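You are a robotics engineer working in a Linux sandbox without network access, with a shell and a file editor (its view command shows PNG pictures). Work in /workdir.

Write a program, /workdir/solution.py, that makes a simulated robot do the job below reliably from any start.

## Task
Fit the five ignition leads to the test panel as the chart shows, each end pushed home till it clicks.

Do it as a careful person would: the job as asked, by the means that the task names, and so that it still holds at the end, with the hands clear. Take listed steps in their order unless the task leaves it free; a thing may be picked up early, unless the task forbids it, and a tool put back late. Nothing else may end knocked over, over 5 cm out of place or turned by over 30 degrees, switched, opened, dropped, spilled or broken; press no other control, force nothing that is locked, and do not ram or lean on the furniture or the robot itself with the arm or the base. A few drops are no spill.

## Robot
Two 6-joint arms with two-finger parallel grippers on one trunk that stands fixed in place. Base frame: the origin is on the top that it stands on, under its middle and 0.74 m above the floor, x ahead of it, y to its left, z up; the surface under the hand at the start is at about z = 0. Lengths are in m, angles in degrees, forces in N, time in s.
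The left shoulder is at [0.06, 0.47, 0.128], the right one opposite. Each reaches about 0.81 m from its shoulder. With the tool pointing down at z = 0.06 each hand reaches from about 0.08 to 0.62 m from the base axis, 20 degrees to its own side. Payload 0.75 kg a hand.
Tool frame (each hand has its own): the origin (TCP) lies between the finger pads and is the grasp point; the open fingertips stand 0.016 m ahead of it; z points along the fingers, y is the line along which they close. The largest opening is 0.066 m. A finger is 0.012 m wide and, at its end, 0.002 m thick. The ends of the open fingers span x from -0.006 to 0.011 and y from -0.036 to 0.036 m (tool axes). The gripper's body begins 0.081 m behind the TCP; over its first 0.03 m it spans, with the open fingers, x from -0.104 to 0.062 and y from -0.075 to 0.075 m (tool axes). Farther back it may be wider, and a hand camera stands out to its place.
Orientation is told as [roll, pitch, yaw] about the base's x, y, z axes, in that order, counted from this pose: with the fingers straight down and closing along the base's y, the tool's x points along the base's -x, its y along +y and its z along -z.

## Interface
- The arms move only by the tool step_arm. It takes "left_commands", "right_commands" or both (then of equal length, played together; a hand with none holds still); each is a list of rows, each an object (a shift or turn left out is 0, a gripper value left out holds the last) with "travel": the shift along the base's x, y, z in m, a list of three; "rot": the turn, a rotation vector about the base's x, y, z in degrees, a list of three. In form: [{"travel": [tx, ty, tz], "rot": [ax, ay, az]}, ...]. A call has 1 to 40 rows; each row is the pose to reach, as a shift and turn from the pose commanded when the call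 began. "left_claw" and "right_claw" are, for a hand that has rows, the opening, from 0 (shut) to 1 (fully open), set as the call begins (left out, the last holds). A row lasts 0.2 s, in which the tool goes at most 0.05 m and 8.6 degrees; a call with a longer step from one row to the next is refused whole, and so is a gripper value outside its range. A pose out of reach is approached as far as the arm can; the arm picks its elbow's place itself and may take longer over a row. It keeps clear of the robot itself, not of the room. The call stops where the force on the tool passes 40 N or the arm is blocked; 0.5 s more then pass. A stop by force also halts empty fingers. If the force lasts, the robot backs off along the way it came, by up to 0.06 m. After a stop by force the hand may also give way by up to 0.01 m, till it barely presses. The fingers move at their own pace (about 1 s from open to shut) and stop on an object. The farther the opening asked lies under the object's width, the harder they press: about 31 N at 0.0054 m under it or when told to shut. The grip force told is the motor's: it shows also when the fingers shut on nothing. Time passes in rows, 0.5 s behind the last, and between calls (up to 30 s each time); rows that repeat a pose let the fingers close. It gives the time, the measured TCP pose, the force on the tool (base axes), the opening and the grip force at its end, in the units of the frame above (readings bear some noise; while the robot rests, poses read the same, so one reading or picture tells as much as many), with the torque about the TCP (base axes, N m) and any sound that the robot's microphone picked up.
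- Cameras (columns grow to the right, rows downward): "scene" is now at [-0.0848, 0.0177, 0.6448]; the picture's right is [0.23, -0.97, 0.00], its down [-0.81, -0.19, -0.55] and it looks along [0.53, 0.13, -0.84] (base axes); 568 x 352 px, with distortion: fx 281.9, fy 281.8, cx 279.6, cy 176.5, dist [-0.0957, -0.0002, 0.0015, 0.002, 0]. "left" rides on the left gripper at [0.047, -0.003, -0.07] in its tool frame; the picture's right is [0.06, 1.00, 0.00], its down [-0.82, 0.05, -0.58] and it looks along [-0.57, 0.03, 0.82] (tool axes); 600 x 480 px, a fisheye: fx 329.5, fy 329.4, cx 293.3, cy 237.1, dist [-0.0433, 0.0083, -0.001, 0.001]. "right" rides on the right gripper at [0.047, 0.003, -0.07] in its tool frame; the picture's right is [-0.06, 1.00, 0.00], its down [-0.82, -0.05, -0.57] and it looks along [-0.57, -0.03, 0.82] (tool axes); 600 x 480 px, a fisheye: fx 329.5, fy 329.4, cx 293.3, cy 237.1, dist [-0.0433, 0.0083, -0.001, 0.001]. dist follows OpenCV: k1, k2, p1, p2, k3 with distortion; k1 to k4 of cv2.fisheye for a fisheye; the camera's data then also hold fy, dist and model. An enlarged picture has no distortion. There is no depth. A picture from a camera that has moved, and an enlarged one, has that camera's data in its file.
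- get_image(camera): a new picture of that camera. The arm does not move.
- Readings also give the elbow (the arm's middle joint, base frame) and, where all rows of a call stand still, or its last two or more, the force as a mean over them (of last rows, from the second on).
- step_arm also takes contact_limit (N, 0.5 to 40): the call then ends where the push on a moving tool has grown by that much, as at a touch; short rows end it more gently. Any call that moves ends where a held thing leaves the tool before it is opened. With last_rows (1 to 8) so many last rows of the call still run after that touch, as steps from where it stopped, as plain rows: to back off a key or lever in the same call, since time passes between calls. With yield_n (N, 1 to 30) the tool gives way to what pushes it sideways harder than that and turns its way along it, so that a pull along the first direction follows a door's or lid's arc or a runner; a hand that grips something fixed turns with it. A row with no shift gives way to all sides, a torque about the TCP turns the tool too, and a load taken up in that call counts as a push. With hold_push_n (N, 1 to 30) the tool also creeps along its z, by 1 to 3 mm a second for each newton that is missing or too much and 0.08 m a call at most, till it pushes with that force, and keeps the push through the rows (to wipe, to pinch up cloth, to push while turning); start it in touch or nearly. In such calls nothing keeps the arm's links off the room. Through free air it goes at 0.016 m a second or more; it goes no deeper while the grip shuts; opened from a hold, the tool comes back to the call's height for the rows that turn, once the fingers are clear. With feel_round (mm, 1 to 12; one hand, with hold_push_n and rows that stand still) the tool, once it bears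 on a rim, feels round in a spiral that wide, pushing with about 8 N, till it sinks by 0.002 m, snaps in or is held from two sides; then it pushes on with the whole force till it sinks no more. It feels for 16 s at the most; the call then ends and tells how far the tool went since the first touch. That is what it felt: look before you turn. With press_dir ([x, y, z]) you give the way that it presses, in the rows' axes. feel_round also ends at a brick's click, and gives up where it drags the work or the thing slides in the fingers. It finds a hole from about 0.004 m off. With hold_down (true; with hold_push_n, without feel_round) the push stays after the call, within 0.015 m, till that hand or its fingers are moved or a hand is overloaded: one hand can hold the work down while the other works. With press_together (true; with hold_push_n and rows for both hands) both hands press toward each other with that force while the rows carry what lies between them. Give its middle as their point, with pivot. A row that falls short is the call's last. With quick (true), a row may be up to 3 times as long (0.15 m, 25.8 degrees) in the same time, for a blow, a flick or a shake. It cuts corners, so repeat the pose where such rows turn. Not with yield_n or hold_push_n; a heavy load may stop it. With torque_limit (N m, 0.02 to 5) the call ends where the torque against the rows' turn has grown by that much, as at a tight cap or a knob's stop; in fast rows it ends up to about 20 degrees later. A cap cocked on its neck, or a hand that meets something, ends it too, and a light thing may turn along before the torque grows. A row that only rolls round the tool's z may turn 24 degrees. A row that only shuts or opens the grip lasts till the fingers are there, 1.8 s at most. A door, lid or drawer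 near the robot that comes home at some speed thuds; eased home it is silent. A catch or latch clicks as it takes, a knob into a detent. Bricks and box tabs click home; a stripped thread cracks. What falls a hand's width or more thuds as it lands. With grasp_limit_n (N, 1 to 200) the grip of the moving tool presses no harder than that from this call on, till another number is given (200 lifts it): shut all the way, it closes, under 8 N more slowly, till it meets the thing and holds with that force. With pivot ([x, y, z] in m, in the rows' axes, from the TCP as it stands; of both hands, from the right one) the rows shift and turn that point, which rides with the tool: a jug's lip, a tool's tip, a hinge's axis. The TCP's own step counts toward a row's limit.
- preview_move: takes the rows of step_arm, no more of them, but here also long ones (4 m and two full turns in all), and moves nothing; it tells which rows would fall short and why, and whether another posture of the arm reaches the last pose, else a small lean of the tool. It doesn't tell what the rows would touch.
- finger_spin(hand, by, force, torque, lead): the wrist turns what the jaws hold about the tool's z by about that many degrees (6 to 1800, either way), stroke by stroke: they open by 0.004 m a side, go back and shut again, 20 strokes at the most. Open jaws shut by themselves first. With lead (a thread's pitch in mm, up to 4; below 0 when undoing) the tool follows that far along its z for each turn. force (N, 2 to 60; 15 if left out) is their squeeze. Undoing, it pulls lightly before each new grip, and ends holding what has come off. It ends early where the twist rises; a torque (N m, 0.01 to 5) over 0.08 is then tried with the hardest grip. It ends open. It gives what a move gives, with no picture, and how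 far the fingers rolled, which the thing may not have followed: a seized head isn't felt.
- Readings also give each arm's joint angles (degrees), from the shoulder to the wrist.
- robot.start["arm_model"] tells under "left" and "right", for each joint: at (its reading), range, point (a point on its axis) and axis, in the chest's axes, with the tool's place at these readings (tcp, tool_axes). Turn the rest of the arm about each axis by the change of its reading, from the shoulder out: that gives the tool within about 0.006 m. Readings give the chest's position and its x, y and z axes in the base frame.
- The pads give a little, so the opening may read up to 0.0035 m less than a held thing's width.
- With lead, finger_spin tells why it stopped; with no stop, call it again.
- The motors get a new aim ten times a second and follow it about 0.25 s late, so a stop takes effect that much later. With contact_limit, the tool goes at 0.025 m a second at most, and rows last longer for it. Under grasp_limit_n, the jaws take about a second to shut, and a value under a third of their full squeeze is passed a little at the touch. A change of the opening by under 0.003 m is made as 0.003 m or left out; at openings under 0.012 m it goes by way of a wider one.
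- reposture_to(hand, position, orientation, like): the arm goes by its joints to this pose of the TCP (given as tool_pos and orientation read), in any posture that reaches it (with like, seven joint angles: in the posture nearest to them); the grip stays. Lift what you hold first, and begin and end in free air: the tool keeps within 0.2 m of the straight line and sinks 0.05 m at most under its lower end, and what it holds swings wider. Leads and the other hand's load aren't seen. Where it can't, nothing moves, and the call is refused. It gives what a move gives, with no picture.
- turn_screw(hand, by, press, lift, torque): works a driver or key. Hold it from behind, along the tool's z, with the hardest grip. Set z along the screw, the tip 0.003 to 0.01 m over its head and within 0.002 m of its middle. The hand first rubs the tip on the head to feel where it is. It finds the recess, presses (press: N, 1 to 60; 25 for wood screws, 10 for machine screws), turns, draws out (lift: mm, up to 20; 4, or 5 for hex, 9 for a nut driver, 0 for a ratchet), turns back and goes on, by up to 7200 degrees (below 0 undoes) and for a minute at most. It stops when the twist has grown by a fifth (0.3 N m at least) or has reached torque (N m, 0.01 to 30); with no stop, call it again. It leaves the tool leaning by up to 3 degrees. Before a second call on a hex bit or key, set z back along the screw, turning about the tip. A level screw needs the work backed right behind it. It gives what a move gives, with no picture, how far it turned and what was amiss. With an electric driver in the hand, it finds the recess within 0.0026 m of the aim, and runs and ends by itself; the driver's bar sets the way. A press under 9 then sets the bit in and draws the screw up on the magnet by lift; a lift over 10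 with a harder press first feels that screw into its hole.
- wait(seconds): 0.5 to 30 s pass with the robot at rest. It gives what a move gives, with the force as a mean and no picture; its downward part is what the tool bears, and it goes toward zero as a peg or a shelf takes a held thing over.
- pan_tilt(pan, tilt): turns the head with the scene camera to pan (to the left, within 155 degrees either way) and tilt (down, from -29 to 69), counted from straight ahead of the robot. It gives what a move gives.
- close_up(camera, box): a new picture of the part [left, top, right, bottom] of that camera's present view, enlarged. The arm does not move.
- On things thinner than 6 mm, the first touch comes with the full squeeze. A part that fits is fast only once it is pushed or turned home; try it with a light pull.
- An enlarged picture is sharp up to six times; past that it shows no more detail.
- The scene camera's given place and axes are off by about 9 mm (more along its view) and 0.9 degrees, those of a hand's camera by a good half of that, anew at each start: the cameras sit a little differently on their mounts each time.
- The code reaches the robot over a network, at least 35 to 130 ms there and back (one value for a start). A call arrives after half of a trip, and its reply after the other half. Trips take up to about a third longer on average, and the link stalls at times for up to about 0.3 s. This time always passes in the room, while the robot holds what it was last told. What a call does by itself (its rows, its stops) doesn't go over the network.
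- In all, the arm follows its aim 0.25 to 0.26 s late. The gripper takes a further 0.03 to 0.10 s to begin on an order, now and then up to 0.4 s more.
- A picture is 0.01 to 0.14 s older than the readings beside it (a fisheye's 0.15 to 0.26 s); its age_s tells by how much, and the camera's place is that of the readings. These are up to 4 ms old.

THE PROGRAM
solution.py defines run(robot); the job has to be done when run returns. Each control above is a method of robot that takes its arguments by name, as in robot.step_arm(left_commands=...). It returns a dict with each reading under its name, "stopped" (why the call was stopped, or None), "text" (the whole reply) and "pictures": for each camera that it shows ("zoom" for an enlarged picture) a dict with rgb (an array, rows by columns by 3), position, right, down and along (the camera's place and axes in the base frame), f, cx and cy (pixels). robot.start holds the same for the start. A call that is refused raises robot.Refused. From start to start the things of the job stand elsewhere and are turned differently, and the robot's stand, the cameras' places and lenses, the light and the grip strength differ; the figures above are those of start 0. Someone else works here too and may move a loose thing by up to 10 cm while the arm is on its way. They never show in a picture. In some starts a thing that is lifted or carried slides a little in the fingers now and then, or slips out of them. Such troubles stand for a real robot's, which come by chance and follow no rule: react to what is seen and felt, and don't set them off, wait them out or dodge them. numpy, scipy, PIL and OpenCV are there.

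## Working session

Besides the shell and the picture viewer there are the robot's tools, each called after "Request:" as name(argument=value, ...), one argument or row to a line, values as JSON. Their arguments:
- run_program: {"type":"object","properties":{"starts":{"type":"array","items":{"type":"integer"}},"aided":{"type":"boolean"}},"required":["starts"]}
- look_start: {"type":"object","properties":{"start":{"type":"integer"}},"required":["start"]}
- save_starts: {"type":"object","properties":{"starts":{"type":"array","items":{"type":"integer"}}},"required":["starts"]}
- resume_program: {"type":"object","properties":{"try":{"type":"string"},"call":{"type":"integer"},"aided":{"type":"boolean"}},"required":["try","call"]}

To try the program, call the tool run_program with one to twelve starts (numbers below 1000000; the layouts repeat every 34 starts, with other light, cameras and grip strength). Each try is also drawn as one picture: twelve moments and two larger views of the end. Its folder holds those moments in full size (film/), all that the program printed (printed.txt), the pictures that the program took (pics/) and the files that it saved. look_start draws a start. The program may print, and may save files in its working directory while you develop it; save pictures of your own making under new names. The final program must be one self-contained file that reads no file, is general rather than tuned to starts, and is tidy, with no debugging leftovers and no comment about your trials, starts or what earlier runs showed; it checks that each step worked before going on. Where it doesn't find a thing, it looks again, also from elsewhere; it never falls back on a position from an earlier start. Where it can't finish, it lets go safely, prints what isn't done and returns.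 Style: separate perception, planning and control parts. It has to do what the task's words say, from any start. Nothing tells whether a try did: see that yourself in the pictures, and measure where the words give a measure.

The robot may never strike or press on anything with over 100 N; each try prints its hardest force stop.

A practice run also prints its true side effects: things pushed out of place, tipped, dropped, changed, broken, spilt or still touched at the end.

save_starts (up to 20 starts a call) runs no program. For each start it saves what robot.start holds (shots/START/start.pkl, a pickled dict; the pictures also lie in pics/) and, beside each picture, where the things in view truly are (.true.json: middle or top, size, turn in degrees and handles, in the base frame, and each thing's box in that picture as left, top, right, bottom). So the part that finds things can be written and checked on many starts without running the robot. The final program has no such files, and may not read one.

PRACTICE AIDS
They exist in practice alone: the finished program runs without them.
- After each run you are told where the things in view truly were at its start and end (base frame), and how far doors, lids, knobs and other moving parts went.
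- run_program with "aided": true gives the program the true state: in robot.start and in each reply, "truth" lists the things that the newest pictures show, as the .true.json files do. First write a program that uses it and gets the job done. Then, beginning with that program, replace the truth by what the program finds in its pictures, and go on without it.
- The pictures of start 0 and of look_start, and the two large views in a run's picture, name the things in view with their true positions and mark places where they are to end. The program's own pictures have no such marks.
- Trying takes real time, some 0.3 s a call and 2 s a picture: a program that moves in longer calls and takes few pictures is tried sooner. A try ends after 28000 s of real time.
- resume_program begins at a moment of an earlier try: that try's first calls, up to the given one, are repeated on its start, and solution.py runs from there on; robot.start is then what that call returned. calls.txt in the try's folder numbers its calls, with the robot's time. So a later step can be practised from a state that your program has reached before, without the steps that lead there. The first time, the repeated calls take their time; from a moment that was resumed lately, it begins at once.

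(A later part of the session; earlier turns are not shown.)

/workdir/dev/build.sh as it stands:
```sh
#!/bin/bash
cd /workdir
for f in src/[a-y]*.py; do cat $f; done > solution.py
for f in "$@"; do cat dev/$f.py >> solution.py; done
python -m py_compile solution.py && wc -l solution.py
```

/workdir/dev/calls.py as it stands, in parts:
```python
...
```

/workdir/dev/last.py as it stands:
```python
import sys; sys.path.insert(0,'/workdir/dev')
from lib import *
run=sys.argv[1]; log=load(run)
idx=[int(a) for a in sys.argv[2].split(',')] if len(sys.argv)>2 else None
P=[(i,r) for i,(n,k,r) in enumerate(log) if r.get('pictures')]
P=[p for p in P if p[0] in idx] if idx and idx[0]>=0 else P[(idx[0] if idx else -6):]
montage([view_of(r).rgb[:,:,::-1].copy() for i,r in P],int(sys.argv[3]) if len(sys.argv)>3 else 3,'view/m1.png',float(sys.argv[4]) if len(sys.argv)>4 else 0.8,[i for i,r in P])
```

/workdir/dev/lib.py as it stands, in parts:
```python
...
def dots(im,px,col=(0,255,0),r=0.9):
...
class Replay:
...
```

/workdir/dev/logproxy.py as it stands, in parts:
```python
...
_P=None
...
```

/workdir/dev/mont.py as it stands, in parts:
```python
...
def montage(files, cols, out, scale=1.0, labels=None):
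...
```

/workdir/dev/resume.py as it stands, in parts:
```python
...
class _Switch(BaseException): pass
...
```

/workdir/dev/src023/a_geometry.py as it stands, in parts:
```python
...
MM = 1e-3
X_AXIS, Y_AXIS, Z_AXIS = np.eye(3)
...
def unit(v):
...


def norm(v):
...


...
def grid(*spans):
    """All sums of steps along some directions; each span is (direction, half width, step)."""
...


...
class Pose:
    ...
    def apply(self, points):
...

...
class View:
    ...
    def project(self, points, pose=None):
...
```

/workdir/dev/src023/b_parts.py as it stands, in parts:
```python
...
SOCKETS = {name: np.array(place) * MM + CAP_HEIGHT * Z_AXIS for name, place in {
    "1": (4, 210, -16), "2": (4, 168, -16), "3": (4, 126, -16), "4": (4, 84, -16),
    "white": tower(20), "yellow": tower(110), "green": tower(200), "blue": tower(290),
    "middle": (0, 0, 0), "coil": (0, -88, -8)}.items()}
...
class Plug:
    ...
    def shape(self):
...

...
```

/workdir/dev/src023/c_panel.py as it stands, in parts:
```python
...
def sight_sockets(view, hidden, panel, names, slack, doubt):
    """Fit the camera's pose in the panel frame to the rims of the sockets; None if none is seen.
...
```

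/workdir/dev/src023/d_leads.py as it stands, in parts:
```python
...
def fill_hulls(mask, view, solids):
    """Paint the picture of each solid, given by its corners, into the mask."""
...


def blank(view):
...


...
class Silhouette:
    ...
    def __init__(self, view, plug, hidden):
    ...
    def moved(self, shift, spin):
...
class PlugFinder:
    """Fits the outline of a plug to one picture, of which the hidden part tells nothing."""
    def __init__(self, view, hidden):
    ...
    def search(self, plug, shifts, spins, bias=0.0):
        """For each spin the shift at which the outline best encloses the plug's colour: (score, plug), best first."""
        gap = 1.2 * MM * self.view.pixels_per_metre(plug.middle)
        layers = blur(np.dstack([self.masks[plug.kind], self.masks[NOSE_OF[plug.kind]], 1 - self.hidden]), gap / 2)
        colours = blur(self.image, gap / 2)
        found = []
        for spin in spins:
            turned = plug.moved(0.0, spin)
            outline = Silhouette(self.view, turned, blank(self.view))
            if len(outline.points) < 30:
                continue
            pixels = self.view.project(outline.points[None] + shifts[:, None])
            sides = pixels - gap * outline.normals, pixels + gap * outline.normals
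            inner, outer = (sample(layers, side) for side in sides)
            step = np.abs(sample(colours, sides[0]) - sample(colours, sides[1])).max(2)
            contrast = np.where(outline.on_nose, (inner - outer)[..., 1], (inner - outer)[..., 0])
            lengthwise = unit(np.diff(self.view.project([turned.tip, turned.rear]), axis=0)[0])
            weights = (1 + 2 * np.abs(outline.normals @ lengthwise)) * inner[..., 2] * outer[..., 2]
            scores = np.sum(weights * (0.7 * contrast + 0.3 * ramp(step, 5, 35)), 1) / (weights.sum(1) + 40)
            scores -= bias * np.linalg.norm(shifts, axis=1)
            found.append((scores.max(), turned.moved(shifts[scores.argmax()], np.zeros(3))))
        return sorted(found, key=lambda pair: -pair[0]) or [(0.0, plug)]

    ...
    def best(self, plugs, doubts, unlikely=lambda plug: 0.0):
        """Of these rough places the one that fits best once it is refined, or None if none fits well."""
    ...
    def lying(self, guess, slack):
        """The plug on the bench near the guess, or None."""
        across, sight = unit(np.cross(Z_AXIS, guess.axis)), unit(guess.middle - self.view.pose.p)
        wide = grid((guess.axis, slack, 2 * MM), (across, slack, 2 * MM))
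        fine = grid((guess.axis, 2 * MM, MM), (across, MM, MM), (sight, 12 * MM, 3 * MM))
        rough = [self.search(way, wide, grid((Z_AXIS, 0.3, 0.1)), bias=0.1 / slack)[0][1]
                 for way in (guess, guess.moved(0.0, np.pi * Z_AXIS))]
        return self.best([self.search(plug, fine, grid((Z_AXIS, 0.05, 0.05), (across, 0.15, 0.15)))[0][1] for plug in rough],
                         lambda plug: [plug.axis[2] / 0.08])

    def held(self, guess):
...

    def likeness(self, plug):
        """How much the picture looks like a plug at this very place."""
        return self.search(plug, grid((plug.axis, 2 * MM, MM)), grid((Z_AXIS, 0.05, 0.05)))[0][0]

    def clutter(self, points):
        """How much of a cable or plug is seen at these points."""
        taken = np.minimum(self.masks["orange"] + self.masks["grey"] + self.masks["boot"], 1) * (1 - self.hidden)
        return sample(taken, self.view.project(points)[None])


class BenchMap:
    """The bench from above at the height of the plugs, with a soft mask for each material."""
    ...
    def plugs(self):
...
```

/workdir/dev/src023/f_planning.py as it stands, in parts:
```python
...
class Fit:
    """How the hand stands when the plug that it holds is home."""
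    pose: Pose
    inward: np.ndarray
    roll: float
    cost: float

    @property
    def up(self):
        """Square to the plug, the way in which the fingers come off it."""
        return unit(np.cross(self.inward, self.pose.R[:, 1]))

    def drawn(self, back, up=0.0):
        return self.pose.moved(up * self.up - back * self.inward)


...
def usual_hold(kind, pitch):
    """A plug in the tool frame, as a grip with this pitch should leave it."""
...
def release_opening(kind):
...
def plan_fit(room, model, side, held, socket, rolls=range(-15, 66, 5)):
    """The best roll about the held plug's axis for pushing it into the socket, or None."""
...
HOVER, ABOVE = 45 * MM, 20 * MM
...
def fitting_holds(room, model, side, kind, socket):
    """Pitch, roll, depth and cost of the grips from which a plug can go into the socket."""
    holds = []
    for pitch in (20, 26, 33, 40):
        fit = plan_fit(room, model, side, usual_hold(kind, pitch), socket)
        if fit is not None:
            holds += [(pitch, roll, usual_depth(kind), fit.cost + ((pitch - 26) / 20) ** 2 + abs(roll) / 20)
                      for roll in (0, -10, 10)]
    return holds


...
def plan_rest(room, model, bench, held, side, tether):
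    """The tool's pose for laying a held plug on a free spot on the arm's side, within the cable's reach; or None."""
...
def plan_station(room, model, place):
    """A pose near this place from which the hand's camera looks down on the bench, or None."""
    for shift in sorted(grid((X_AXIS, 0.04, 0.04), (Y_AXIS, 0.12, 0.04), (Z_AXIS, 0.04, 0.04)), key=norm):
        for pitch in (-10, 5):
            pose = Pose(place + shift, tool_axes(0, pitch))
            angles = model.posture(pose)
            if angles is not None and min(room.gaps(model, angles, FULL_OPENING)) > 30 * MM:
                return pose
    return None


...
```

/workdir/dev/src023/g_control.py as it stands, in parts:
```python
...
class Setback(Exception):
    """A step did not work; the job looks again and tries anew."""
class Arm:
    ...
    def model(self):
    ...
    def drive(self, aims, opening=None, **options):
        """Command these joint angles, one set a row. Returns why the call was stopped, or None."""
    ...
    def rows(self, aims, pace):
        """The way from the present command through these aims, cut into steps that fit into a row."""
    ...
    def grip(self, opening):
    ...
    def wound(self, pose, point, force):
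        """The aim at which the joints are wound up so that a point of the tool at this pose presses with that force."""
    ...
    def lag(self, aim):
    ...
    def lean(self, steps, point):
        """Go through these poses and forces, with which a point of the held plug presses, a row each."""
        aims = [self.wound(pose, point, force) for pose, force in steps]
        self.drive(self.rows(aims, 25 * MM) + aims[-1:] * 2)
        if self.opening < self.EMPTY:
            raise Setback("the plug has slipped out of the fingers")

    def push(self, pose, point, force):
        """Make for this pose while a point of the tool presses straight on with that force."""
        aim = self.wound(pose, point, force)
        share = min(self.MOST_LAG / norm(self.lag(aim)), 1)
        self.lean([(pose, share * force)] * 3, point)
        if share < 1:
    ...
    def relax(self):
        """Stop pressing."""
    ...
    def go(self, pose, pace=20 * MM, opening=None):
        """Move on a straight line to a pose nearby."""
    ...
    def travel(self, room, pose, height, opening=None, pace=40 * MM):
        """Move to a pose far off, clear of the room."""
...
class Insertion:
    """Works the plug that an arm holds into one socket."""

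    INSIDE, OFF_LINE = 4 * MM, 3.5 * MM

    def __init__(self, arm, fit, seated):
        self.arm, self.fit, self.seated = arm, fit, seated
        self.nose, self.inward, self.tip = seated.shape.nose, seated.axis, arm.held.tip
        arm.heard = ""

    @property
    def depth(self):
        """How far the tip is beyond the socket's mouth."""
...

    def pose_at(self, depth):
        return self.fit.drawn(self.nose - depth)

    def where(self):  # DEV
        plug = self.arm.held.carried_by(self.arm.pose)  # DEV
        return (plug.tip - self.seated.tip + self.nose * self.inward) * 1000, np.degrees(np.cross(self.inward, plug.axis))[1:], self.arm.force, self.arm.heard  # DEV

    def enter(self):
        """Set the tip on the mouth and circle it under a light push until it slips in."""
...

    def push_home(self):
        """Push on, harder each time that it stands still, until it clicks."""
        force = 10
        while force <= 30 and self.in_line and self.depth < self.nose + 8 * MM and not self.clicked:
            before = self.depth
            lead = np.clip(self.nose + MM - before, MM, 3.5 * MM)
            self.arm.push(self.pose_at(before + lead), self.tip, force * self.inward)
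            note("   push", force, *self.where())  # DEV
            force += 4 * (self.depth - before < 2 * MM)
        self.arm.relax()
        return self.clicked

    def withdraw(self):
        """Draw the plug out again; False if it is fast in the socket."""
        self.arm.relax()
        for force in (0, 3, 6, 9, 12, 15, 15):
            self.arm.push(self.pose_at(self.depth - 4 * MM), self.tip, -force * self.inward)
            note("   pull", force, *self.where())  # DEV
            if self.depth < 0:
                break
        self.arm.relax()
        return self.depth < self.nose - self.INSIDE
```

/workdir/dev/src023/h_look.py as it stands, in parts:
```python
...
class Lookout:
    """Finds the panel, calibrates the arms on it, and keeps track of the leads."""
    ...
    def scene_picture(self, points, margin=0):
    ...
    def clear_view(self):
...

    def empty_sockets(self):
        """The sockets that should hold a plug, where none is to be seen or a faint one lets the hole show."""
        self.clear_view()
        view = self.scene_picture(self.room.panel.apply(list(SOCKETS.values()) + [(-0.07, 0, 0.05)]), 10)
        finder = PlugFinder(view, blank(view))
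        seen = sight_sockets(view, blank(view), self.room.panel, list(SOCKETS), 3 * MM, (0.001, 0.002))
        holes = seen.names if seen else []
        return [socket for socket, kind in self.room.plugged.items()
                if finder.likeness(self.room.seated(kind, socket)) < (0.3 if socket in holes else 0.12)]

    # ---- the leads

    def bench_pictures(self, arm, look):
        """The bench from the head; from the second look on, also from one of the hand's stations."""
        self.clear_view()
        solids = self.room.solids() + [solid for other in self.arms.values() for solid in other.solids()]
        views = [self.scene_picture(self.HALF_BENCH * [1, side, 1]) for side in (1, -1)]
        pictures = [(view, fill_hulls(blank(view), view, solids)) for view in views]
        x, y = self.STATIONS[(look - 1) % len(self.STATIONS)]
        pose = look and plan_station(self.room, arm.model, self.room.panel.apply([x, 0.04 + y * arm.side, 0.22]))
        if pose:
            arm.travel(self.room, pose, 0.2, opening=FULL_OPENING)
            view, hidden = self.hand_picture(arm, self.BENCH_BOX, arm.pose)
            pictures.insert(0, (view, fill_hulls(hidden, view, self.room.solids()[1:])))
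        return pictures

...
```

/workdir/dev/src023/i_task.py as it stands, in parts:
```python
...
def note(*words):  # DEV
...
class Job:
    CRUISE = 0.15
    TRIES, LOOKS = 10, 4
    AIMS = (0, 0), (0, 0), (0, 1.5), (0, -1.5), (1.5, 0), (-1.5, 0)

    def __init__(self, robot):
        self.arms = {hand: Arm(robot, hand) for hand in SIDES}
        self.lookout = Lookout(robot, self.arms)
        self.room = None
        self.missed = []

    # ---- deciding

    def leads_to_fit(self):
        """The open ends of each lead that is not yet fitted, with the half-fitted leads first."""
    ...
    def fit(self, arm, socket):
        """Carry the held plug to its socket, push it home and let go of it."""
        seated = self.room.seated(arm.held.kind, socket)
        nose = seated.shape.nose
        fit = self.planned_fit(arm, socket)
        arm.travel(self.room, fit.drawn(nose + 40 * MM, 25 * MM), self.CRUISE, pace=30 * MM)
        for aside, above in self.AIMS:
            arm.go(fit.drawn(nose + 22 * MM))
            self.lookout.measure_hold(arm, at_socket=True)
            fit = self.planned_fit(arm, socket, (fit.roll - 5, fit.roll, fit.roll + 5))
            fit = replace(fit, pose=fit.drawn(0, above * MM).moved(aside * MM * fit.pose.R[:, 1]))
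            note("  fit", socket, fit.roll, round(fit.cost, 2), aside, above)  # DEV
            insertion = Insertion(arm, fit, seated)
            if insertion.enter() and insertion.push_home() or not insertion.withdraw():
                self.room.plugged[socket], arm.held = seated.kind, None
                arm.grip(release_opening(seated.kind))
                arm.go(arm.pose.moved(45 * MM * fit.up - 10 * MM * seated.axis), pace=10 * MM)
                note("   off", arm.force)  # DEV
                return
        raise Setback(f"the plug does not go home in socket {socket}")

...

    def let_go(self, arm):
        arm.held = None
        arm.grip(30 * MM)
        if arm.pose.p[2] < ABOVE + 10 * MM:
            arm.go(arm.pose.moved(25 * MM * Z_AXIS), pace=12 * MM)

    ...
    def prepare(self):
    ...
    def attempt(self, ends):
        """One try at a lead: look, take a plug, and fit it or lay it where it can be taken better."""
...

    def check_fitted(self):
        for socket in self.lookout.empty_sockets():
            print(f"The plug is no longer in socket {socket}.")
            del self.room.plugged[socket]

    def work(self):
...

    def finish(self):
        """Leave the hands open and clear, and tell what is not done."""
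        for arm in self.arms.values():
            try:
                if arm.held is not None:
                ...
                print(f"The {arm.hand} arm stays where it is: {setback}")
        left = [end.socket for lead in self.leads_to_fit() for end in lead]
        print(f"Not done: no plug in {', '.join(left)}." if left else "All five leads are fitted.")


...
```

Request:
resume_program(
  try="023_start25",
  call=125,
  aided=true,
)

```text
start 25: the program ran to its end; ended at 275 s after 17 calls; force stops 0; side effects: ign lead3 b is still touched; picture: runs/024_start25/film.png
truly, at the start (base frame, m): orange plug lead middle [0.459, 0.369, 0.01]; orange tower plug middle [0.581, 0.346, 0.008], turned -126.0 degrees; spark plug boot middle [0.557, 0.312, 0.009], turned -126.0 degrees; orange plug lead middle [0.372, 0.348, 0.003]; orange tower plug middle [0.453, 0.439, 0.008], turned -51.0 degrees; spark plug boot middle [0.48, 0.406, 0.009], turned -52.0 degrees; orange plug lead middle [0.303, 0.492, 0.003]; orange tower plug middle [0.421, 0.528, 0.008], turned -83.0 degrees; spark plug boot middle [0.426, 0.486, 0.009], turned -83.0 degrees; orange plug lead middle [0.353, -0.288, 0.003]; orange tower plug middle [0.472, -0.257, 0.008], turned -85.0 degrees; spark plug boot middle [0.475, -0.299, 0.009], turned -85.0 degrees; grey coil lead middle [0.296, -0.017, 0.003]; grey tower plug middle [0.417, -0.012, 0.008], turned -98.0 degrees; grey tower plug middle [0.411, -0.054, 0.008], turned -98.0 degrees; short shaft middle [0.37, -0.617, 0.046], turned -90.0 degrees
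truly, at the end (base frame, m): orange plug lead middle [0.443, 0.314, 0.005]; orange tower plug middle [0.566, 0.333, 0.008], turned -106.0 degrees; spark plug boot middle [0.555, 0.305, 0.009], turned -99.0 degrees; orange plug lead middle [0.323, 0.115, 0.041]; orange tower plug middle [0.424, 0.036, 0.049], turned -91.0 degrees; spark plug boot middle [0.428, 0.193, 0.062], turned -90.0 degrees; orange plug lead middle [0.303, 0.492, 0.003]; orange tower plug middle [0.421, 0.528, 0.008], turned -83.0 degrees; spark plug boot middle [0.426, 0.486, 0.009], turned -83.0 degrees; orange plug lead middle [0.315, 0.058, 0.044]; orange tower plug middle [0.423, -0.004, 0.067], turned -90.0 degrees; spark plug boot middle [0.424, 0.109, 0.062], turned -89.0 degrees; grey coil lead middle [0.296, -0.016, 0.003]; grey tower plug middle [0.417, -0.012, 0.008], turned -98.0 degrees; grey tower plug middle [0.411, -0.054, 0.008], turned -98.0 degrees
125 [15.8  1.1 -0.1] [-0.1 -0.2] [-20.2 -16.5   3.5] 
18 1.5 0 [17.  1. -1.] [-0.6  1. ] [-22.   -5.2   3.5] 
18 -1.5 0 [17.1  0.8 -1.2] [ 0.5 -0.4] [-21.6  -6.5   1.1] 
18 0 1.5 [17.6  1.4 -2.2] [1.3 1.1] [-16.    6.4   2. ] 
18 0 -1.5 [17.4  0.4 -0.6] [-1.  -0.9] [-24.5 -11.8   6.7] 
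18 3 0 [17.9  1.  -0.6] [-1.1  2.1] [-17.4   1.    1.8] 
18 -3 0 [18.2  0.  -1.1] [ 0.7 -1.3] [-19.1  -5.1  -0.9] 
18 0 3 [18.7  1.1 -2. ] [2.5 1.9] [-13.7  10.    0.5] 
18 0 -3 [19.1 -0.2  0.8] [-2.9 -1.3] [-25.3 -16.8   2.9] 
real 80 s, in calls 60 s, cpu 20 s
```

```bash
cd /workdir && cat > dev/x1.py <<'E'
RESUME=('023_start25',125)
_old=Insertion.push_home
def _push_home(self):
    if len(_P.log)<120: return _old(self)
    for force in (10,10):
        before=self.depth; lead=np.clip(self.nose+MM-before,MM,3.5*MM)
        self.arm.push(self.pose_at(before+lead),self.tip,force*self.inward)
    print(len(_P.log)-1,*self.where())
    arm=self.arm
    for force,a,b in [(14,0,0),(18,0,0),(18,6,0),(18,-6,0),(18,0,5),(18,0,-5),(18,12,0),(18,-12,0),(24,0,0),(24,6,0),(24,-6,0)]:
        pose=self.pose_at(self.depth+2*MM)
        F=force*self.inward+a*Y_AXIS+b*Z_AXIS
        aim=arm.wound(pose,self.tip,F); share=min(55*MM/norm(arm.lag(aim)),1)
        arm.lean([(pose,share*F)]*2,self.tip)
        base=arm.aim
        st=arm.drive([aim,aim,aim],quick=True)
        print(force,a,b,round(norm(arm.lag(aim))*1000),(st or '')[:62],*self.where())
        if self.clicked: break
    self.arm.relax()
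    raise _Switch()
Insertion.push_home=_push_home
_run3=run
def run(robot):
    try: _run3(robot)
    except _Switch: pass
E
dev/build.sh logproxy resume x1
```

```text
2072 solution.py
```

Request:
resume_program(
  try="023_start25",
  call=125,
  aided=true,
)

```text
start 25: the program ran to its end; ended at 277 s after 21 calls; force stops 0; side effects: ign lead3 b is still touched; picture: runs/025_start25/film.png
truly, at the start (base frame, m): orange plug lead middle [0.459, 0.369, 0.01]; orange tower plug middle [0.581, 0.346, 0.008], turned -126.0 degrees; spark plug boot middle [0.557, 0.312, 0.009], turned -126.0 degrees; orange plug lead middle [0.372, 0.348, 0.003]; orange tower plug middle [0.453, 0.439, 0.008], turned -51.0 degrees; spark plug boot middle [0.48, 0.406, 0.009], turned -52.0 degrees; orange plug lead middle [0.303, 0.492, 0.003]; orange tower plug middle [0.421, 0.528, 0.008], turned -83.0 degrees; spark plug boot middle [0.426, 0.486, 0.009], turned -83.0 degrees; orange plug lead middle [0.353, -0.288, 0.003]; orange tower plug middle [0.472, -0.257, 0.008], turned -85.0 degrees; spark plug boot middle [0.475, -0.299, 0.009], turned -85.0 degrees; grey coil lead middle [0.296, -0.017, 0.003]; grey tower plug middle [0.417, -0.012, 0.008], turned -98.0 degrees; grey tower plug middle [0.411, -0.054, 0.008], turned -98.0 degrees; short shaft middle [0.37, -0.617, 0.046], turned -90.0 degrees
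truly, at the end (base frame, m): orange plug lead middle [0.443, 0.314, 0.005]; orange tower plug middle [0.566, 0.333, 0.008], turned -106.0 degrees; spark plug boot middle [0.555, 0.305, 0.009], turned -99.0 degrees; orange plug lead middle [0.323, 0.115, 0.041]; orange tower plug middle [0.424, 0.036, 0.049], turned -91.0 degrees; spark plug boot middle [0.428, 0.193, 0.062], turned -90.0 degrees; orange plug lead middle [0.303, 0.492, 0.003]; orange tower plug middle [0.421, 0.528, 0.008], turned -83.0 degrees; spark plug boot middle [0.426, 0.486, 0.009], turned -83.0 degrees; orange plug lead middle [0.316, 0.059, 0.045]; orange tower plug middle [0.423, -0.004, 0.067], turned -90.0 degrees; spark plug boot middle [0.427, 0.109, 0.062], turned -90.0 degrees; grey coil lead middle [0.296, -0.016, 0.003]; grey tower plug middle [0.417, -0.012, 0.008], turned -98.0 degrees; grey tower plug middle [0.411, -0.054, 0.008], turned -98.0 degrees
125 [15.8  1.1 -0.1] [-0.1 -0.2] [-20.2 -16.5   3.5] 
14 0 0 89  [16.2  1.8 -0.3] [-0.2 -0. ] [-22.3 -14.4   2.4] 
18 0 0 112 stopped in row 3 (right hand): the arm was blocked; the comman [16.9  0.1 -0.3] [-0.2 -0.2] [-19.8  -4.9   1. ] 
18 6 0 89  [16.3  2.1 -0.4] [-0.1  0.3] [-23.3 -15.6   0.1] 
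18 -6 0 136 stopped in row 3 (right hand): the arm was blocked; the comman [17.2  0.  -0.3] [-0.2  0.1] [-14.1  12.7  -0.2] 
18 0 5 114 stopped in row 3 (right hand): the arm was blocked; the comman [18.6  0.  -0. ] [-0.6  0.4] [-16.    4.5  -2. ] 
18 0 -5 112 stopped in row 3 (right hand): the arm was blocked; the comman [18.7  0.1 -1.1] [-0.  -0.3] [-18.3  -0.7  12.1] 
18 12 0 64  [18.9  2.7 -0.8] [-0.3  0.9] [-25.7 -24.5  -0.4] 
18 -12 0 162 stopped in row 3 (right hand): the arm was blocked; the comman [19.5  0.  -0.7] [-0.1 -0.7] [-14.3  11.4  -2.2] 
24 0 0 149 stopped in row 3 (right hand): the arm was blocked; the comman [19.9  0.3 -0.7] [-0.2  0.3] [-23.2  -7.7  -0.4] 
24 6 0 122 stopped in row 3 (right hand): the arm was blocked; the comman [21.8 -0.  -0.8] [-0.2  0.3] [-24.2 -12.6  -1.4] snap
real 79 s, in calls 61 s, cpu 19 s
```

```bash
cd /workdir && grep -vE "rating|wiggle|push|  set|off |sighted|mount|held|down|grip" runs/023_start28/notes.txt | cut -c1-110 | sed -n '/\[157\]/,/fit coil/p'; grep -E "push|wiggle|pull" runs/023_start10/notes.txt | sed -n 7,18p | cut -c1-90; cat > dev/sv.py <<'E'
import sys; sys.path.insert(0,'/workdir/dev')
from lib import *
import lib
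lib.note=lambda *a:None
run=sys.argv[1]; calls=[int(a) for a in sys.argv[2].split(',')]
R=Replay(run,max(calls)+1); job=Job(R); ims=[]; lab=[]
_bp=Lookout.bench_pictures
def bp(self,arm,look):
    P=_bp(self,arm,look)
    if R.i in calls:
        B=BenchMap(P); plugs=B.plugs()
        for v,h in (P[:1] if look else P):
            im=v.rgb[:,:,::-1].copy(); im[h>0]//=2
            for p in plugs: dots(im,v.project(np.linspace(p.tip,p.rear,8)),{'boot':(0,0,255),'orange':(0,255,0),'grey':(255,255,0)}[p.kind],1.2)
            ims.append(im); lab.append(R.i)
        pickle.dump([(dict(v.picture,rgb=v.rgb),v.pose.p,v.pose.R,h) for v,h in P],open(f'/workdir/dev/bp_{run}_{R.i}.pkl','wb'))
    return P
Lookout.bench_pictures=bp
try: job.prepare(); job.work()
except (Done,Setback) as e: print(e)
montage(ims,3,'view/m1.png',0.8,lab)
E
python dev/sv.py 023_start25 160,165,170,209,214,219 | tail -1
```

```text
[157] survey 0 5 plugs [2, 2] []
[157] right grey coil [-144.  -375.6    7.5] 101 SHIFT 6.2
[161] SETBACK the plug is no longer where it was seen
[164] survey 0 6 plugs [2, 16, 2] []
[164] right grey coil [-132.3 -364.5    7.5] 145  0.6
[167]   lying [0.3 1.5 1.7] -2 [ 208.6 -496.8    9.2]
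[175] SETBACK the right arm has no clear way
[179] survey 0 6 plugs [2, 6, 2] []
[179] right grey coil [-141.1 -359.     7.5] 149  0.8
[182]   lying [0.9 1.5 1.7] -2 [ 201.3 -490.     9.2]
[191]   fit coil 0 0.0 0 0
[52]    push 22 [22.  -0.8  0.3] [-0.7 -0.9] [-24.5   5.9  -1.8] snap
[72]    wiggle 4 [ 3.4 -0.  -0.1] [-0.2  0.5] [-5.4  2.5  2.4] 
[73]    wiggle 7 [ 6.2 -0.4 -1.3] [-0.4 -0.2] [-8.5  5.4 -2.3] 
[75]    push 10 [ 8.2 -0.5 -1.3] [-0.  0.] [-11.5   1.4   1. ] 
[77]    push 14 [ 8.9 -0.6 -1. ] [ 0.  -0.1] [-20.1   8.3   2.9] 
[79]    push 18 [ 9.3 -0.6 -1. ] [-0.1 -0.5] [-20.9   6.6   0.8] 
[81]    push 22 [ 9.5 -0.4 -1.2] [-0.3 -0.6] [-27.   15.    0.1] 
[83]    push 26 [10.  -0.4 -1.2] [ 0.1 -0.2] [-1.3  2.4  1.6] 
[85]    push 30 [10.5 -0.5 -1.1] [-0.4 -0.6] [-0.9  4.1 -1.1] 
[88]    pull 0 [10.6 -0.1 -0.9] [-0.3 -0.2] [ 10.7 -18.   -1.8] 
[89]    pull 3 [10.5  0.1 -0.8] [-0.5  0.1] [ 13.7 -16.8  -1.2] 
[90]    pull 6 [10.1  0.9 -0.4] [-0.   0.3] [13.6 -9.7 -1.1] 
```

View /workdir/view/m1.png

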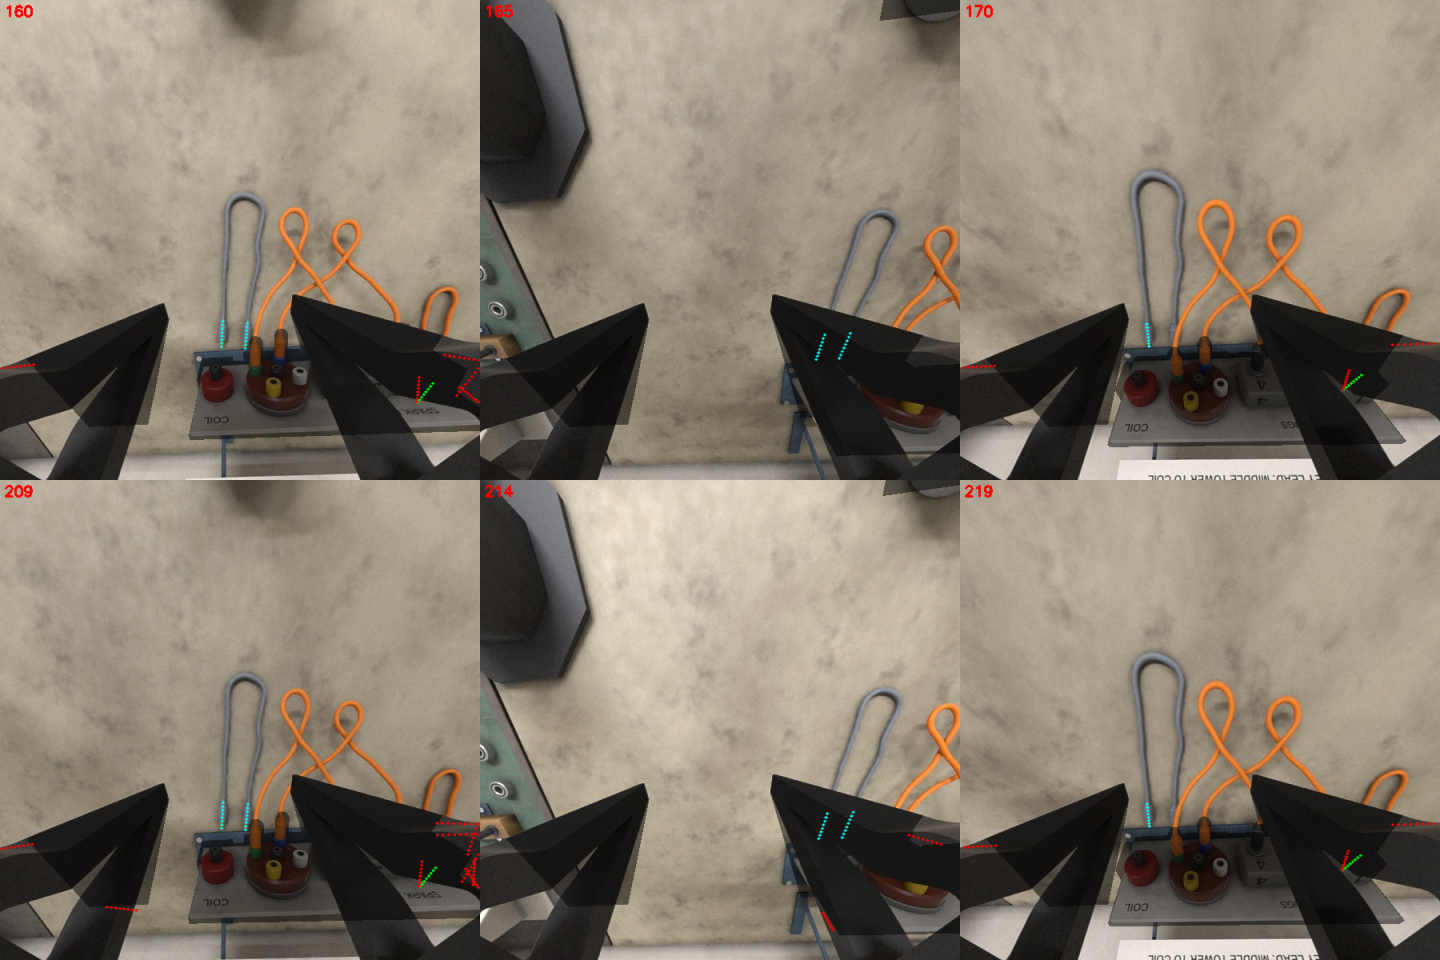

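```bash
cd /workdir && python dev/calls.py 023_start28 150 153 | cut -c1-150; python dev/calls.py 023_start28 171 175 | cut -c1-150; python dev/last.py 023_start28 142,157,164,179 2 1.0
```

```text
150 right 19 cmd [-173.8  -67.8  -17.8] [-14.2   1.4 -19.9] None pos [ 254.4 -371.8   49.7] [-2.7, -2.5, -21.6] F [0.4, 0.3, 2.3] o 0.0129  
151 right 6 cmd [ -1.1   1.1 -33.5] [ 0.9  0.5 -0.3] None pos [ 257.1 -361.2   23.6] [-0.3, -2.7, -21.4] F [-5.8, 3.4, 37.1] o 0.0129  
152 right 1 cmd [0. 0. 0.] [0. 0. 0.] 30 pos [ 259.7 -355.1   24.3] [1.1, -2.9, -21.3] F [-1.4, 9.4, 31.3] o 0.0281  
153 right 5 cmd [ 8.8  9.6 34.1] [ 1.8 -2.4  0.1] None pos [ 256.9 -363.    42.1] [-0.4, -2.4, -21.5] F [-0.6, -0.2, -3.9] o 0.03  
171 right 7 cmd [-8.1  6.9 48.6] [-1.  -0.5 -0.2] None pos [ 211.7 -505.    59.7] [4.6, -38.1, 143.0] F [3.3, -1.9, -2.7] o 0.0137  
172 close_up {'camera': 'right', 'box': [170, 80, 430, 340]}
173 right 2 cmd [ 2.3 -1.8 -1.4] [-0.  -0.1  0.1] None pos [ 211.7 -504.8   59.7] [4.6, -38.1, 143.0] F [-0.2, -0.3, -0.1] o 0.0137  
174 right 1 cmd [0. 0. 0.] [0. 0. 0.] 30 pos [ 211.7 -504.8   59.7] [4.6, -38.1, 143.0] F [-0.4, 0.4, -0.9] o 0.0304  
175 right 1 cmd [0. 0. 0.] [0. 0. 0.] 30 pos [ 211.7 -504.8   59.7] [4.6, -38.1, 143.0] F [0.6, -0.2, -1.6] o 0.0304  
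```

View /workdir/view/m1.png

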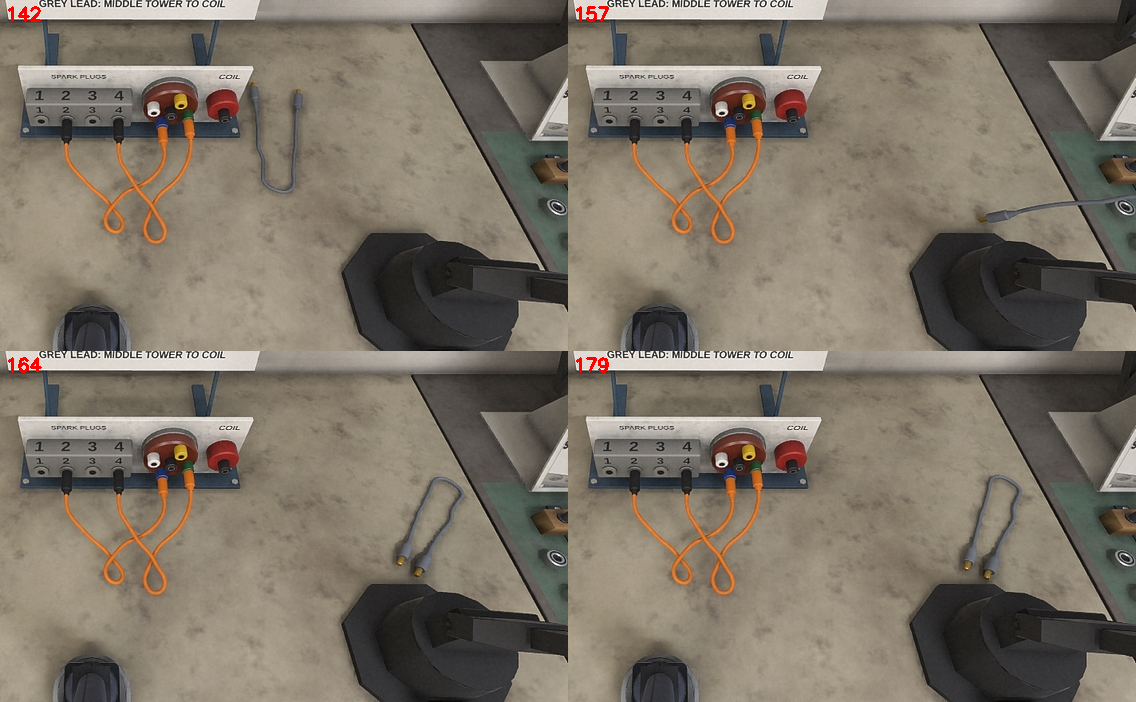

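```bash
cd /workdir && cat > dev/ed.py <<'E'
def sub(path,old,new):
    s=open(path).read(); assert s.count(old)==1,(path,old[:60],s.count(old)); open(path,'w').write(s.replace(old,new))
def cut(path,a,b,new):
    s=open(path).read(); i=s.index(a); j=s.index(b,i+1) if b else len(s); open(path,'w').write(s[:i]+new+s[j:])
E
python - <<'E'
import sys; sys.path.insert(0,'/workdir/dev')
from ed import *
G='src/g_control.py'; H='src/h_look.py'; I='src/i_task.py'; F='src/f_planning.py'; D='src/d_leads.py'
sub(G,'''        self.drive(self.rows(aims, 25 * MM) + aims[-1:] * 2)
        if self.opening < self.EMPTY:
            raise Setback("the plug has slipped out of the fingers")
''','''        self.drive(self.rows(aims, 25 * MM) + aims[-1:] * 2)
        if self.opening < self.EMPTY:
            raise Setback("the plug has slipped out of the fingers")

    def weakness(self, point):
        """Grows with how far the first joint gives when the hand pushes ahead at this point."""
        reach = (point - self.model.points[0])[:2]
        return norm(reach) * abs(reach[1])
''')
sub(G,'''    INSIDE, OFF_LINE = 4 * MM, 3.5 * MM
''','''    INSIDE, OFF_LINE, LAST_STRETCH = 4 * MM, 3.5 * MM, 6.5 * MM
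    # Forces ahead, away from the arm's own side and up, one after the other whenever the plug stands still.
    PUSHES = [(10, 0, 0), (14, 0, 0), (18, 0, 0), (22, 0, 3), (24, 5, -3), (24, -4, 0), (26, 5, 3), (26, 0, -4), (28, 6, 0)]
''')
sub(G,'''    def pose_at(self, depth):''','''    @property
    def deep(self):
        """Whether the socket would hold the plug by itself."""
        return self.clicked or self.in_line and self.depth > self.nose - self.LAST_STRETCH

    def pose_at(self, depth):''')
cut(G,'    def push_home','    def withdraw','''    def push_home(self):
        """Push on, harder and with a waggle each time that it stands still, until it clicks."""
        pushes = list(self.PUSHES)
        while pushes and self.in_line and self.depth < self.nose + 8 * MM and not self.clicked:
            before, (ahead, aside, up) = self.depth, pushes[0]
            lead = np.clip(self.nose + MM - before, MM, 3 * MM)
            force = ahead * self.inward - aside * self.arm.side * Y_AXIS + up * Z_AXIS
            self.arm.push(self.pose_at(before + lead), self.tip, force)
            note("   push", ahead, *self.where())  # DEV
            if self.depth - before < 2 * MM:
                del pushes[0]
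        self.arm.relax()

''')
sub(G,'''        self.arm.relax()
        return self.depth < self.nose - self.INSIDE
''','''        self.arm.relax()
        return self.depth < self.INSIDE or not self.in_line
''')

sub(D,'''        rough = [self.search(way, wide, grid((Z_AXIS, 0.3, 0.1)), bias=0.1 / slack)[0][1]
                 for way in (guess, guess.moved(0.0, np.pi * Z_AXIS))]
        return self.best([self.search(plug, fine, grid((Z_AXIS, 0.05, 0.05), (across, 0.15, 0.15)))[0][1] for plug in rough],
                         lambda plug: [plug.axis[2] / 0.08])
''','''        for spin, raised in ((0, 0), (np.pi, 0), (0, 18 * MM), (0, 36 * MM)):
            start = guess.moved(raised * unit(self.eye - guess.middle), spin * Z_AXIS)
            rough = self.search(start, wide, grid((Z_AXIS, 0.3, 0.1)), bias=0.1 / slack)[0][1]
            found.append(self.search(rough, fine, grid((Z_AXIS, 0.05, 0.05), (across, 0.15, 0.15)))[0][1])
        return self.best(found, lambda plug: [plug.axis[2] / 0.08])
'''.replace("raised * unit(self.eye - guess.middle)","-raised * sight").replace("        for spin, raised","        found = []\n        for spin, raised"))
cut(D,'    def likeness','    def clutter','''    def standing_out(self, seated):
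        """How much the picture looks like a plug in this socket, and by how much that stands short of home."""
        gaps = np.arange(-2 * MM, seated.shape.nose - 3 * MM, MM)
        score, plug = self.search(seated, -gaps[:, None] * seated.axis, grid((Z_AXIS, 0.05, 0.05)), bias=2)[0]
        return score, (seated.middle - plug.middle) @ seated.axis

''')
cut(H,'    def empty_sockets','    # ---- the leads','''    def plug_gaps(self, kinds):
        """For those of these sockets that are seen to hold their kind of plug, how far it stands out."""
        self.clear_view()
        view = self.scene_picture(self.room.panel.apply(list(SOCKETS.values()) + [(-0.07, 0, 0.05)]), 10)
        finder = PlugFinder(view, blank(view))
        seen = sight_sockets(view, blank(view), self.room.panel, list(SOCKETS), 3 * MM, (0.001, 0.002))
        gaps = {}
        for socket, kind in kinds.items():
            score, gap = finder.standing_out(self.room.seated(kind, socket))
            open_hole = seen is not None and socket in seen.names
            note("    gap", socket, round(score, 2), round(gap * 1000), open_hole) if score < 0.2 or gap > 2.5 * MM else 0  # DEV
            if score > (0.4 if open_hole else 0.12 if socket in self.room.plugged else 0.28):
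                gaps[socket] = gap
        return gaps

''')
sub(H,'''            pictures.insert(0, (view, fill_hulls(hidden''','''            hidden[hidden.any(1).argmax() - 5:] = 1
            pictures.insert(0, (view, fill_hulls(hidden''')
sub(F,'for pitch in (-10, 5):','for pitch in (12, 0, 25):')
sub(F,'''abs(roll) / 20)
                      for roll in (0, -10, 10)]''','''(roll / 14) ** 2)
                      for roll in (0, -10, 10, -18, 18)]''')

sub(I,'''        self.missed = []

    # ---- deciding''','''        self.missed = []     # the plugs that were tried since the last one was fitted, and how
        self.short = {}      # by how much the plugs that have not clicked stand out of their sockets

    # ---- deciding''')
cut(I,'            if insertion.enter() and','    def let_go','''            if insertion.enter():
                insertion.push_home()
            if insertion.deep or not insertion.withdraw():
                return self.leave(insertion, socket)
        raise Setback(f"the plug does not go home in socket {socket}")

    def leave(self, insertion, socket):
        """Let go of a plug that is in its socket, and note whether it is home."""
        arm, kind = insertion.arm, insertion.seated.kind
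        self.room.plugged[socket], self.short[socket] = kind, max(insertion.nose - insertion.depth, 2 * MM)
        if insertion.clicked:
            del self.short[socket]
        arm.held = None
        arm.grip(release_opening(kind))
        arm.go(arm.pose.moved(45 * MM * insertion.fit.up - 10 * MM * insertion.inward), pace=10 * MM)
        note("   off", arm.force)  # DEV

    def press(self, socket, number):
        """Take a plug anew that stands short of home, first with the arm that pushes harder there, and push on."""
        seated, gap = self.room.seated(self.room.plugged[socket], socket), self.short[socket]
        options = []
        for arm in sorted(self.arms.values(), key=lambda arm: arm.weakness(seated.tip)):
            holds = fitting_holds(self.room, arm.model, arm.side, seated.kind, socket)
            options += [(arm, hold[0]) for hold in sorted(holds, key=lambda hold: hold[3])[:1]]
        if not options:
            raise Setback(f"no hand can take the plug in socket {socket}")
        arm, pitch = options[number % len(options)]
        held = usual_hold(seated.kind, pitch)
        fit = plan_fit(self.room, arm.model, arm.side, held, socket)
        note(arm.hand, "PRESS", socket, pitch, fit.roll, round(fit.cost, 2), gap)  # DEV
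        arm.travel(self.room, fit.drawn(gap + 10 * MM, 45 * MM), self.CRUISE, opening=release_opening(seated.kind) + MM)
        insertion = Insertion(arm, fit, seated, held)
        try:
            for up in (20 * MM, 0):
                arm.go(fit.drawn(gap, up), pace=6 * MM)
            note("   at", *insertion.where())  # DEV
            arm.grip(0.0)
            insertion.push_home()
        finally:
            arm.relax()
            self.leave(insertion, socket)

    def put_down(self, arm, candidate):
        """Let go of the held plug just over a free spot."""
        partner = candidate.end.partner
        mate = self.room.seated(self.room.plugged[partner], partner) if partner else candidate.mate
        pose = plan_rest(self.room, arm.model, self.lookout.bench, arm.held, arm.side, mate and mate.rear)
        if pose is not None:
            arm.travel(self.room, pose.moved(40 * MM * Z_AXIS), min(arm.pose.p[2] + 0.06, self.CRUISE), pace=30 * MM)
            arm.go(pose.moved(14 * MM * Z_AXIS), pace=8 * MM)
        self.let_go(arm)

''')
sub(I,'Insertion(arm, fit, seated)\n','Insertion(arm, fit, seated, arm.held)\n')
sub(G,'''    def __init__(self, arm, fit, seated):
        self.arm, self.fit, self.seated = arm, fit, seated
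        self.nose, self.inward, self.tip = seated.shape.nose, seated.axis, arm.held.tip
''','''    def __init__(self, arm, fit, seated, held):
        self.arm, self.fit, self.seated = arm, fit, seated
        self.nose, self.inward, self.tip = seated.shape.nose, seated.axis, held.tip
        self.held = held  # DEV
''')
sub(G,'plug = self.arm.held.carried_by','plug = self.held.carried_by')
sub(I,'if arm.pose.p[2] < ABOVE + 10 * MM:','if arm.pose.p[2] < HOVER:')
cut(I,'    def check_fitted','    def finish','''    def review(self, ends):
        """Bring what is known of the fitted plugs, and of these ends, into line with what is seen."""
        kinds = {**{end.socket: end.kind for end in ends}, **self.room.plugged}
        gaps = self.lookout.plug_gaps(kinds)
        for socket in kinds:
            if socket in gaps and (socket not in self.room.plugged or gaps[socket] > self.STANDS_OUT):
                self.room.plugged[socket], self.short[socket] = kinds[socket], gaps[socket]
            elif socket not in gaps and socket in self.room.plugged:
                print(f"The plug is no longer in socket {socket}.")
                del self.room.plugged[socket]
                self.short.pop(socket, None)

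    def work(self):
        tries, presses = dict.fromkeys(SOCKETS, 0), dict.fromkeys(SOCKETS, 0)
        while True:
            short = [socket for socket in self.short if presses[socket] < self.PRESSES]
            leads = [ends for ends in self.leads_to_fit() if tries[ends[0].socket] < self.TRIES]
            if not short and not leads:
                return
            socket = short[0] if short else leads[0][0].socket
            try:
                if short:
                    presses[socket] += 1
                    self.press(socket, presses[socket] - 1)
                else:
                    tries[socket] += 1
                    self.attempt(leads[0])
            except Setback as setback:
                print(f"Setback at socket {socket}: {setback}")
                note("SETBACK", setback)  # DEV
            self.review([] if short else leads[0])

''')
sub(I,'TRIES, LOOKS = 10, 4','STANDS_OUT = 4.5 * MM\n    TRIES, LOOKS, PRESSES = 10, 4, 4')
sub(I,'''for end in lead]
        print(f"Not done: no plug in {', '.join(left)}." if left''','''for end in lead] + list(self.short)
        print(f"Not done: no plug is home in {', '.join(left)}." if left''')
E
sed -i "s/            print(i,' '.join.*/            print(i,' '.join('%s%5.2f%3d%s'%(s[:2],a,round(g*1000),'o' if s in holes else ' ') for _,e in CHART for kind,s in e for a,g in [f.standing_out(room.seated(kind,s))]))/" dev/p1.py
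python dev/p1.py 022_start16 023_start9 023_start28 | awk 'NR%4==0'
```

```text
106 2 0.50 -1  bl 0.45  0  gr 0.51  1  4 0.12  9o co 0.09  9o mi 0.10  5o 1 0.20  2o wh 0.17 10o 3 0.16  2o ye 0.18 10o
192 2 0.50 -1  bl 0.43  0  gr 0.48  1  4 0.45 -1  co 0.39  1  mi 0.48  0  1 0.20  2o wh 0.16 10o 3 0.16  2o ye 0.19 10o
307 2 0.49 -1  bl 0.39  0  gr 0.43  1  4 0.44 -1  co 0.39  0  mi 0.47  0  1 0.46  1  wh 0.38 10  3 0.45  0  ye 0.25  9 
101 2 0.49  1  bl 0.47  0  gr 0.06  1o 4 0.17 -2o co 0.07  1o mi 0.10  1o 1 0.16 11o wh 0.13  7  3 0.17 11o ye 0.14  7o
191 2 0.50  1  bl 0.47  0  gr 0.49  0  4 0.54  0  co 0.44  1  mi 0.10  1o 1 0.15  4o wh 0.13  7o 3 0.15  2o ye 0.13  7o
292 2 0.48  1  bl 0.38  0  gr 0.49  0  4 0.53  0  co 0.41  0  mi 0.47  0  1 0.45  0  wh 0.37  0  3 0.54  1  ye 0.14  7o
88 2 0.53  1  bl 0.50  1  gr 0.05  1o 4 0.14 -2o co 0.07  6o mi 0.12  7o 1 0.18  4o wh 0.14 10o 3 0.15  1o ye 0.15  7o
201 2 0.53  1  bl 0.50  1  gr 0.49  0  4 0.59 -1  co 0.43  1  mi 0.11  7o 1 0.17  4o wh 0.15 10o 3 0.15  1o ye 0.14  7o
307 2 0.52  1  bl 0.39  1  gr 0.48  0  4 0.58 -1  co 0.36  1  mi 0.48  1  1 0.44 -1  wh 0.40  0  3 0.57  0  ye 0.15  9o
```

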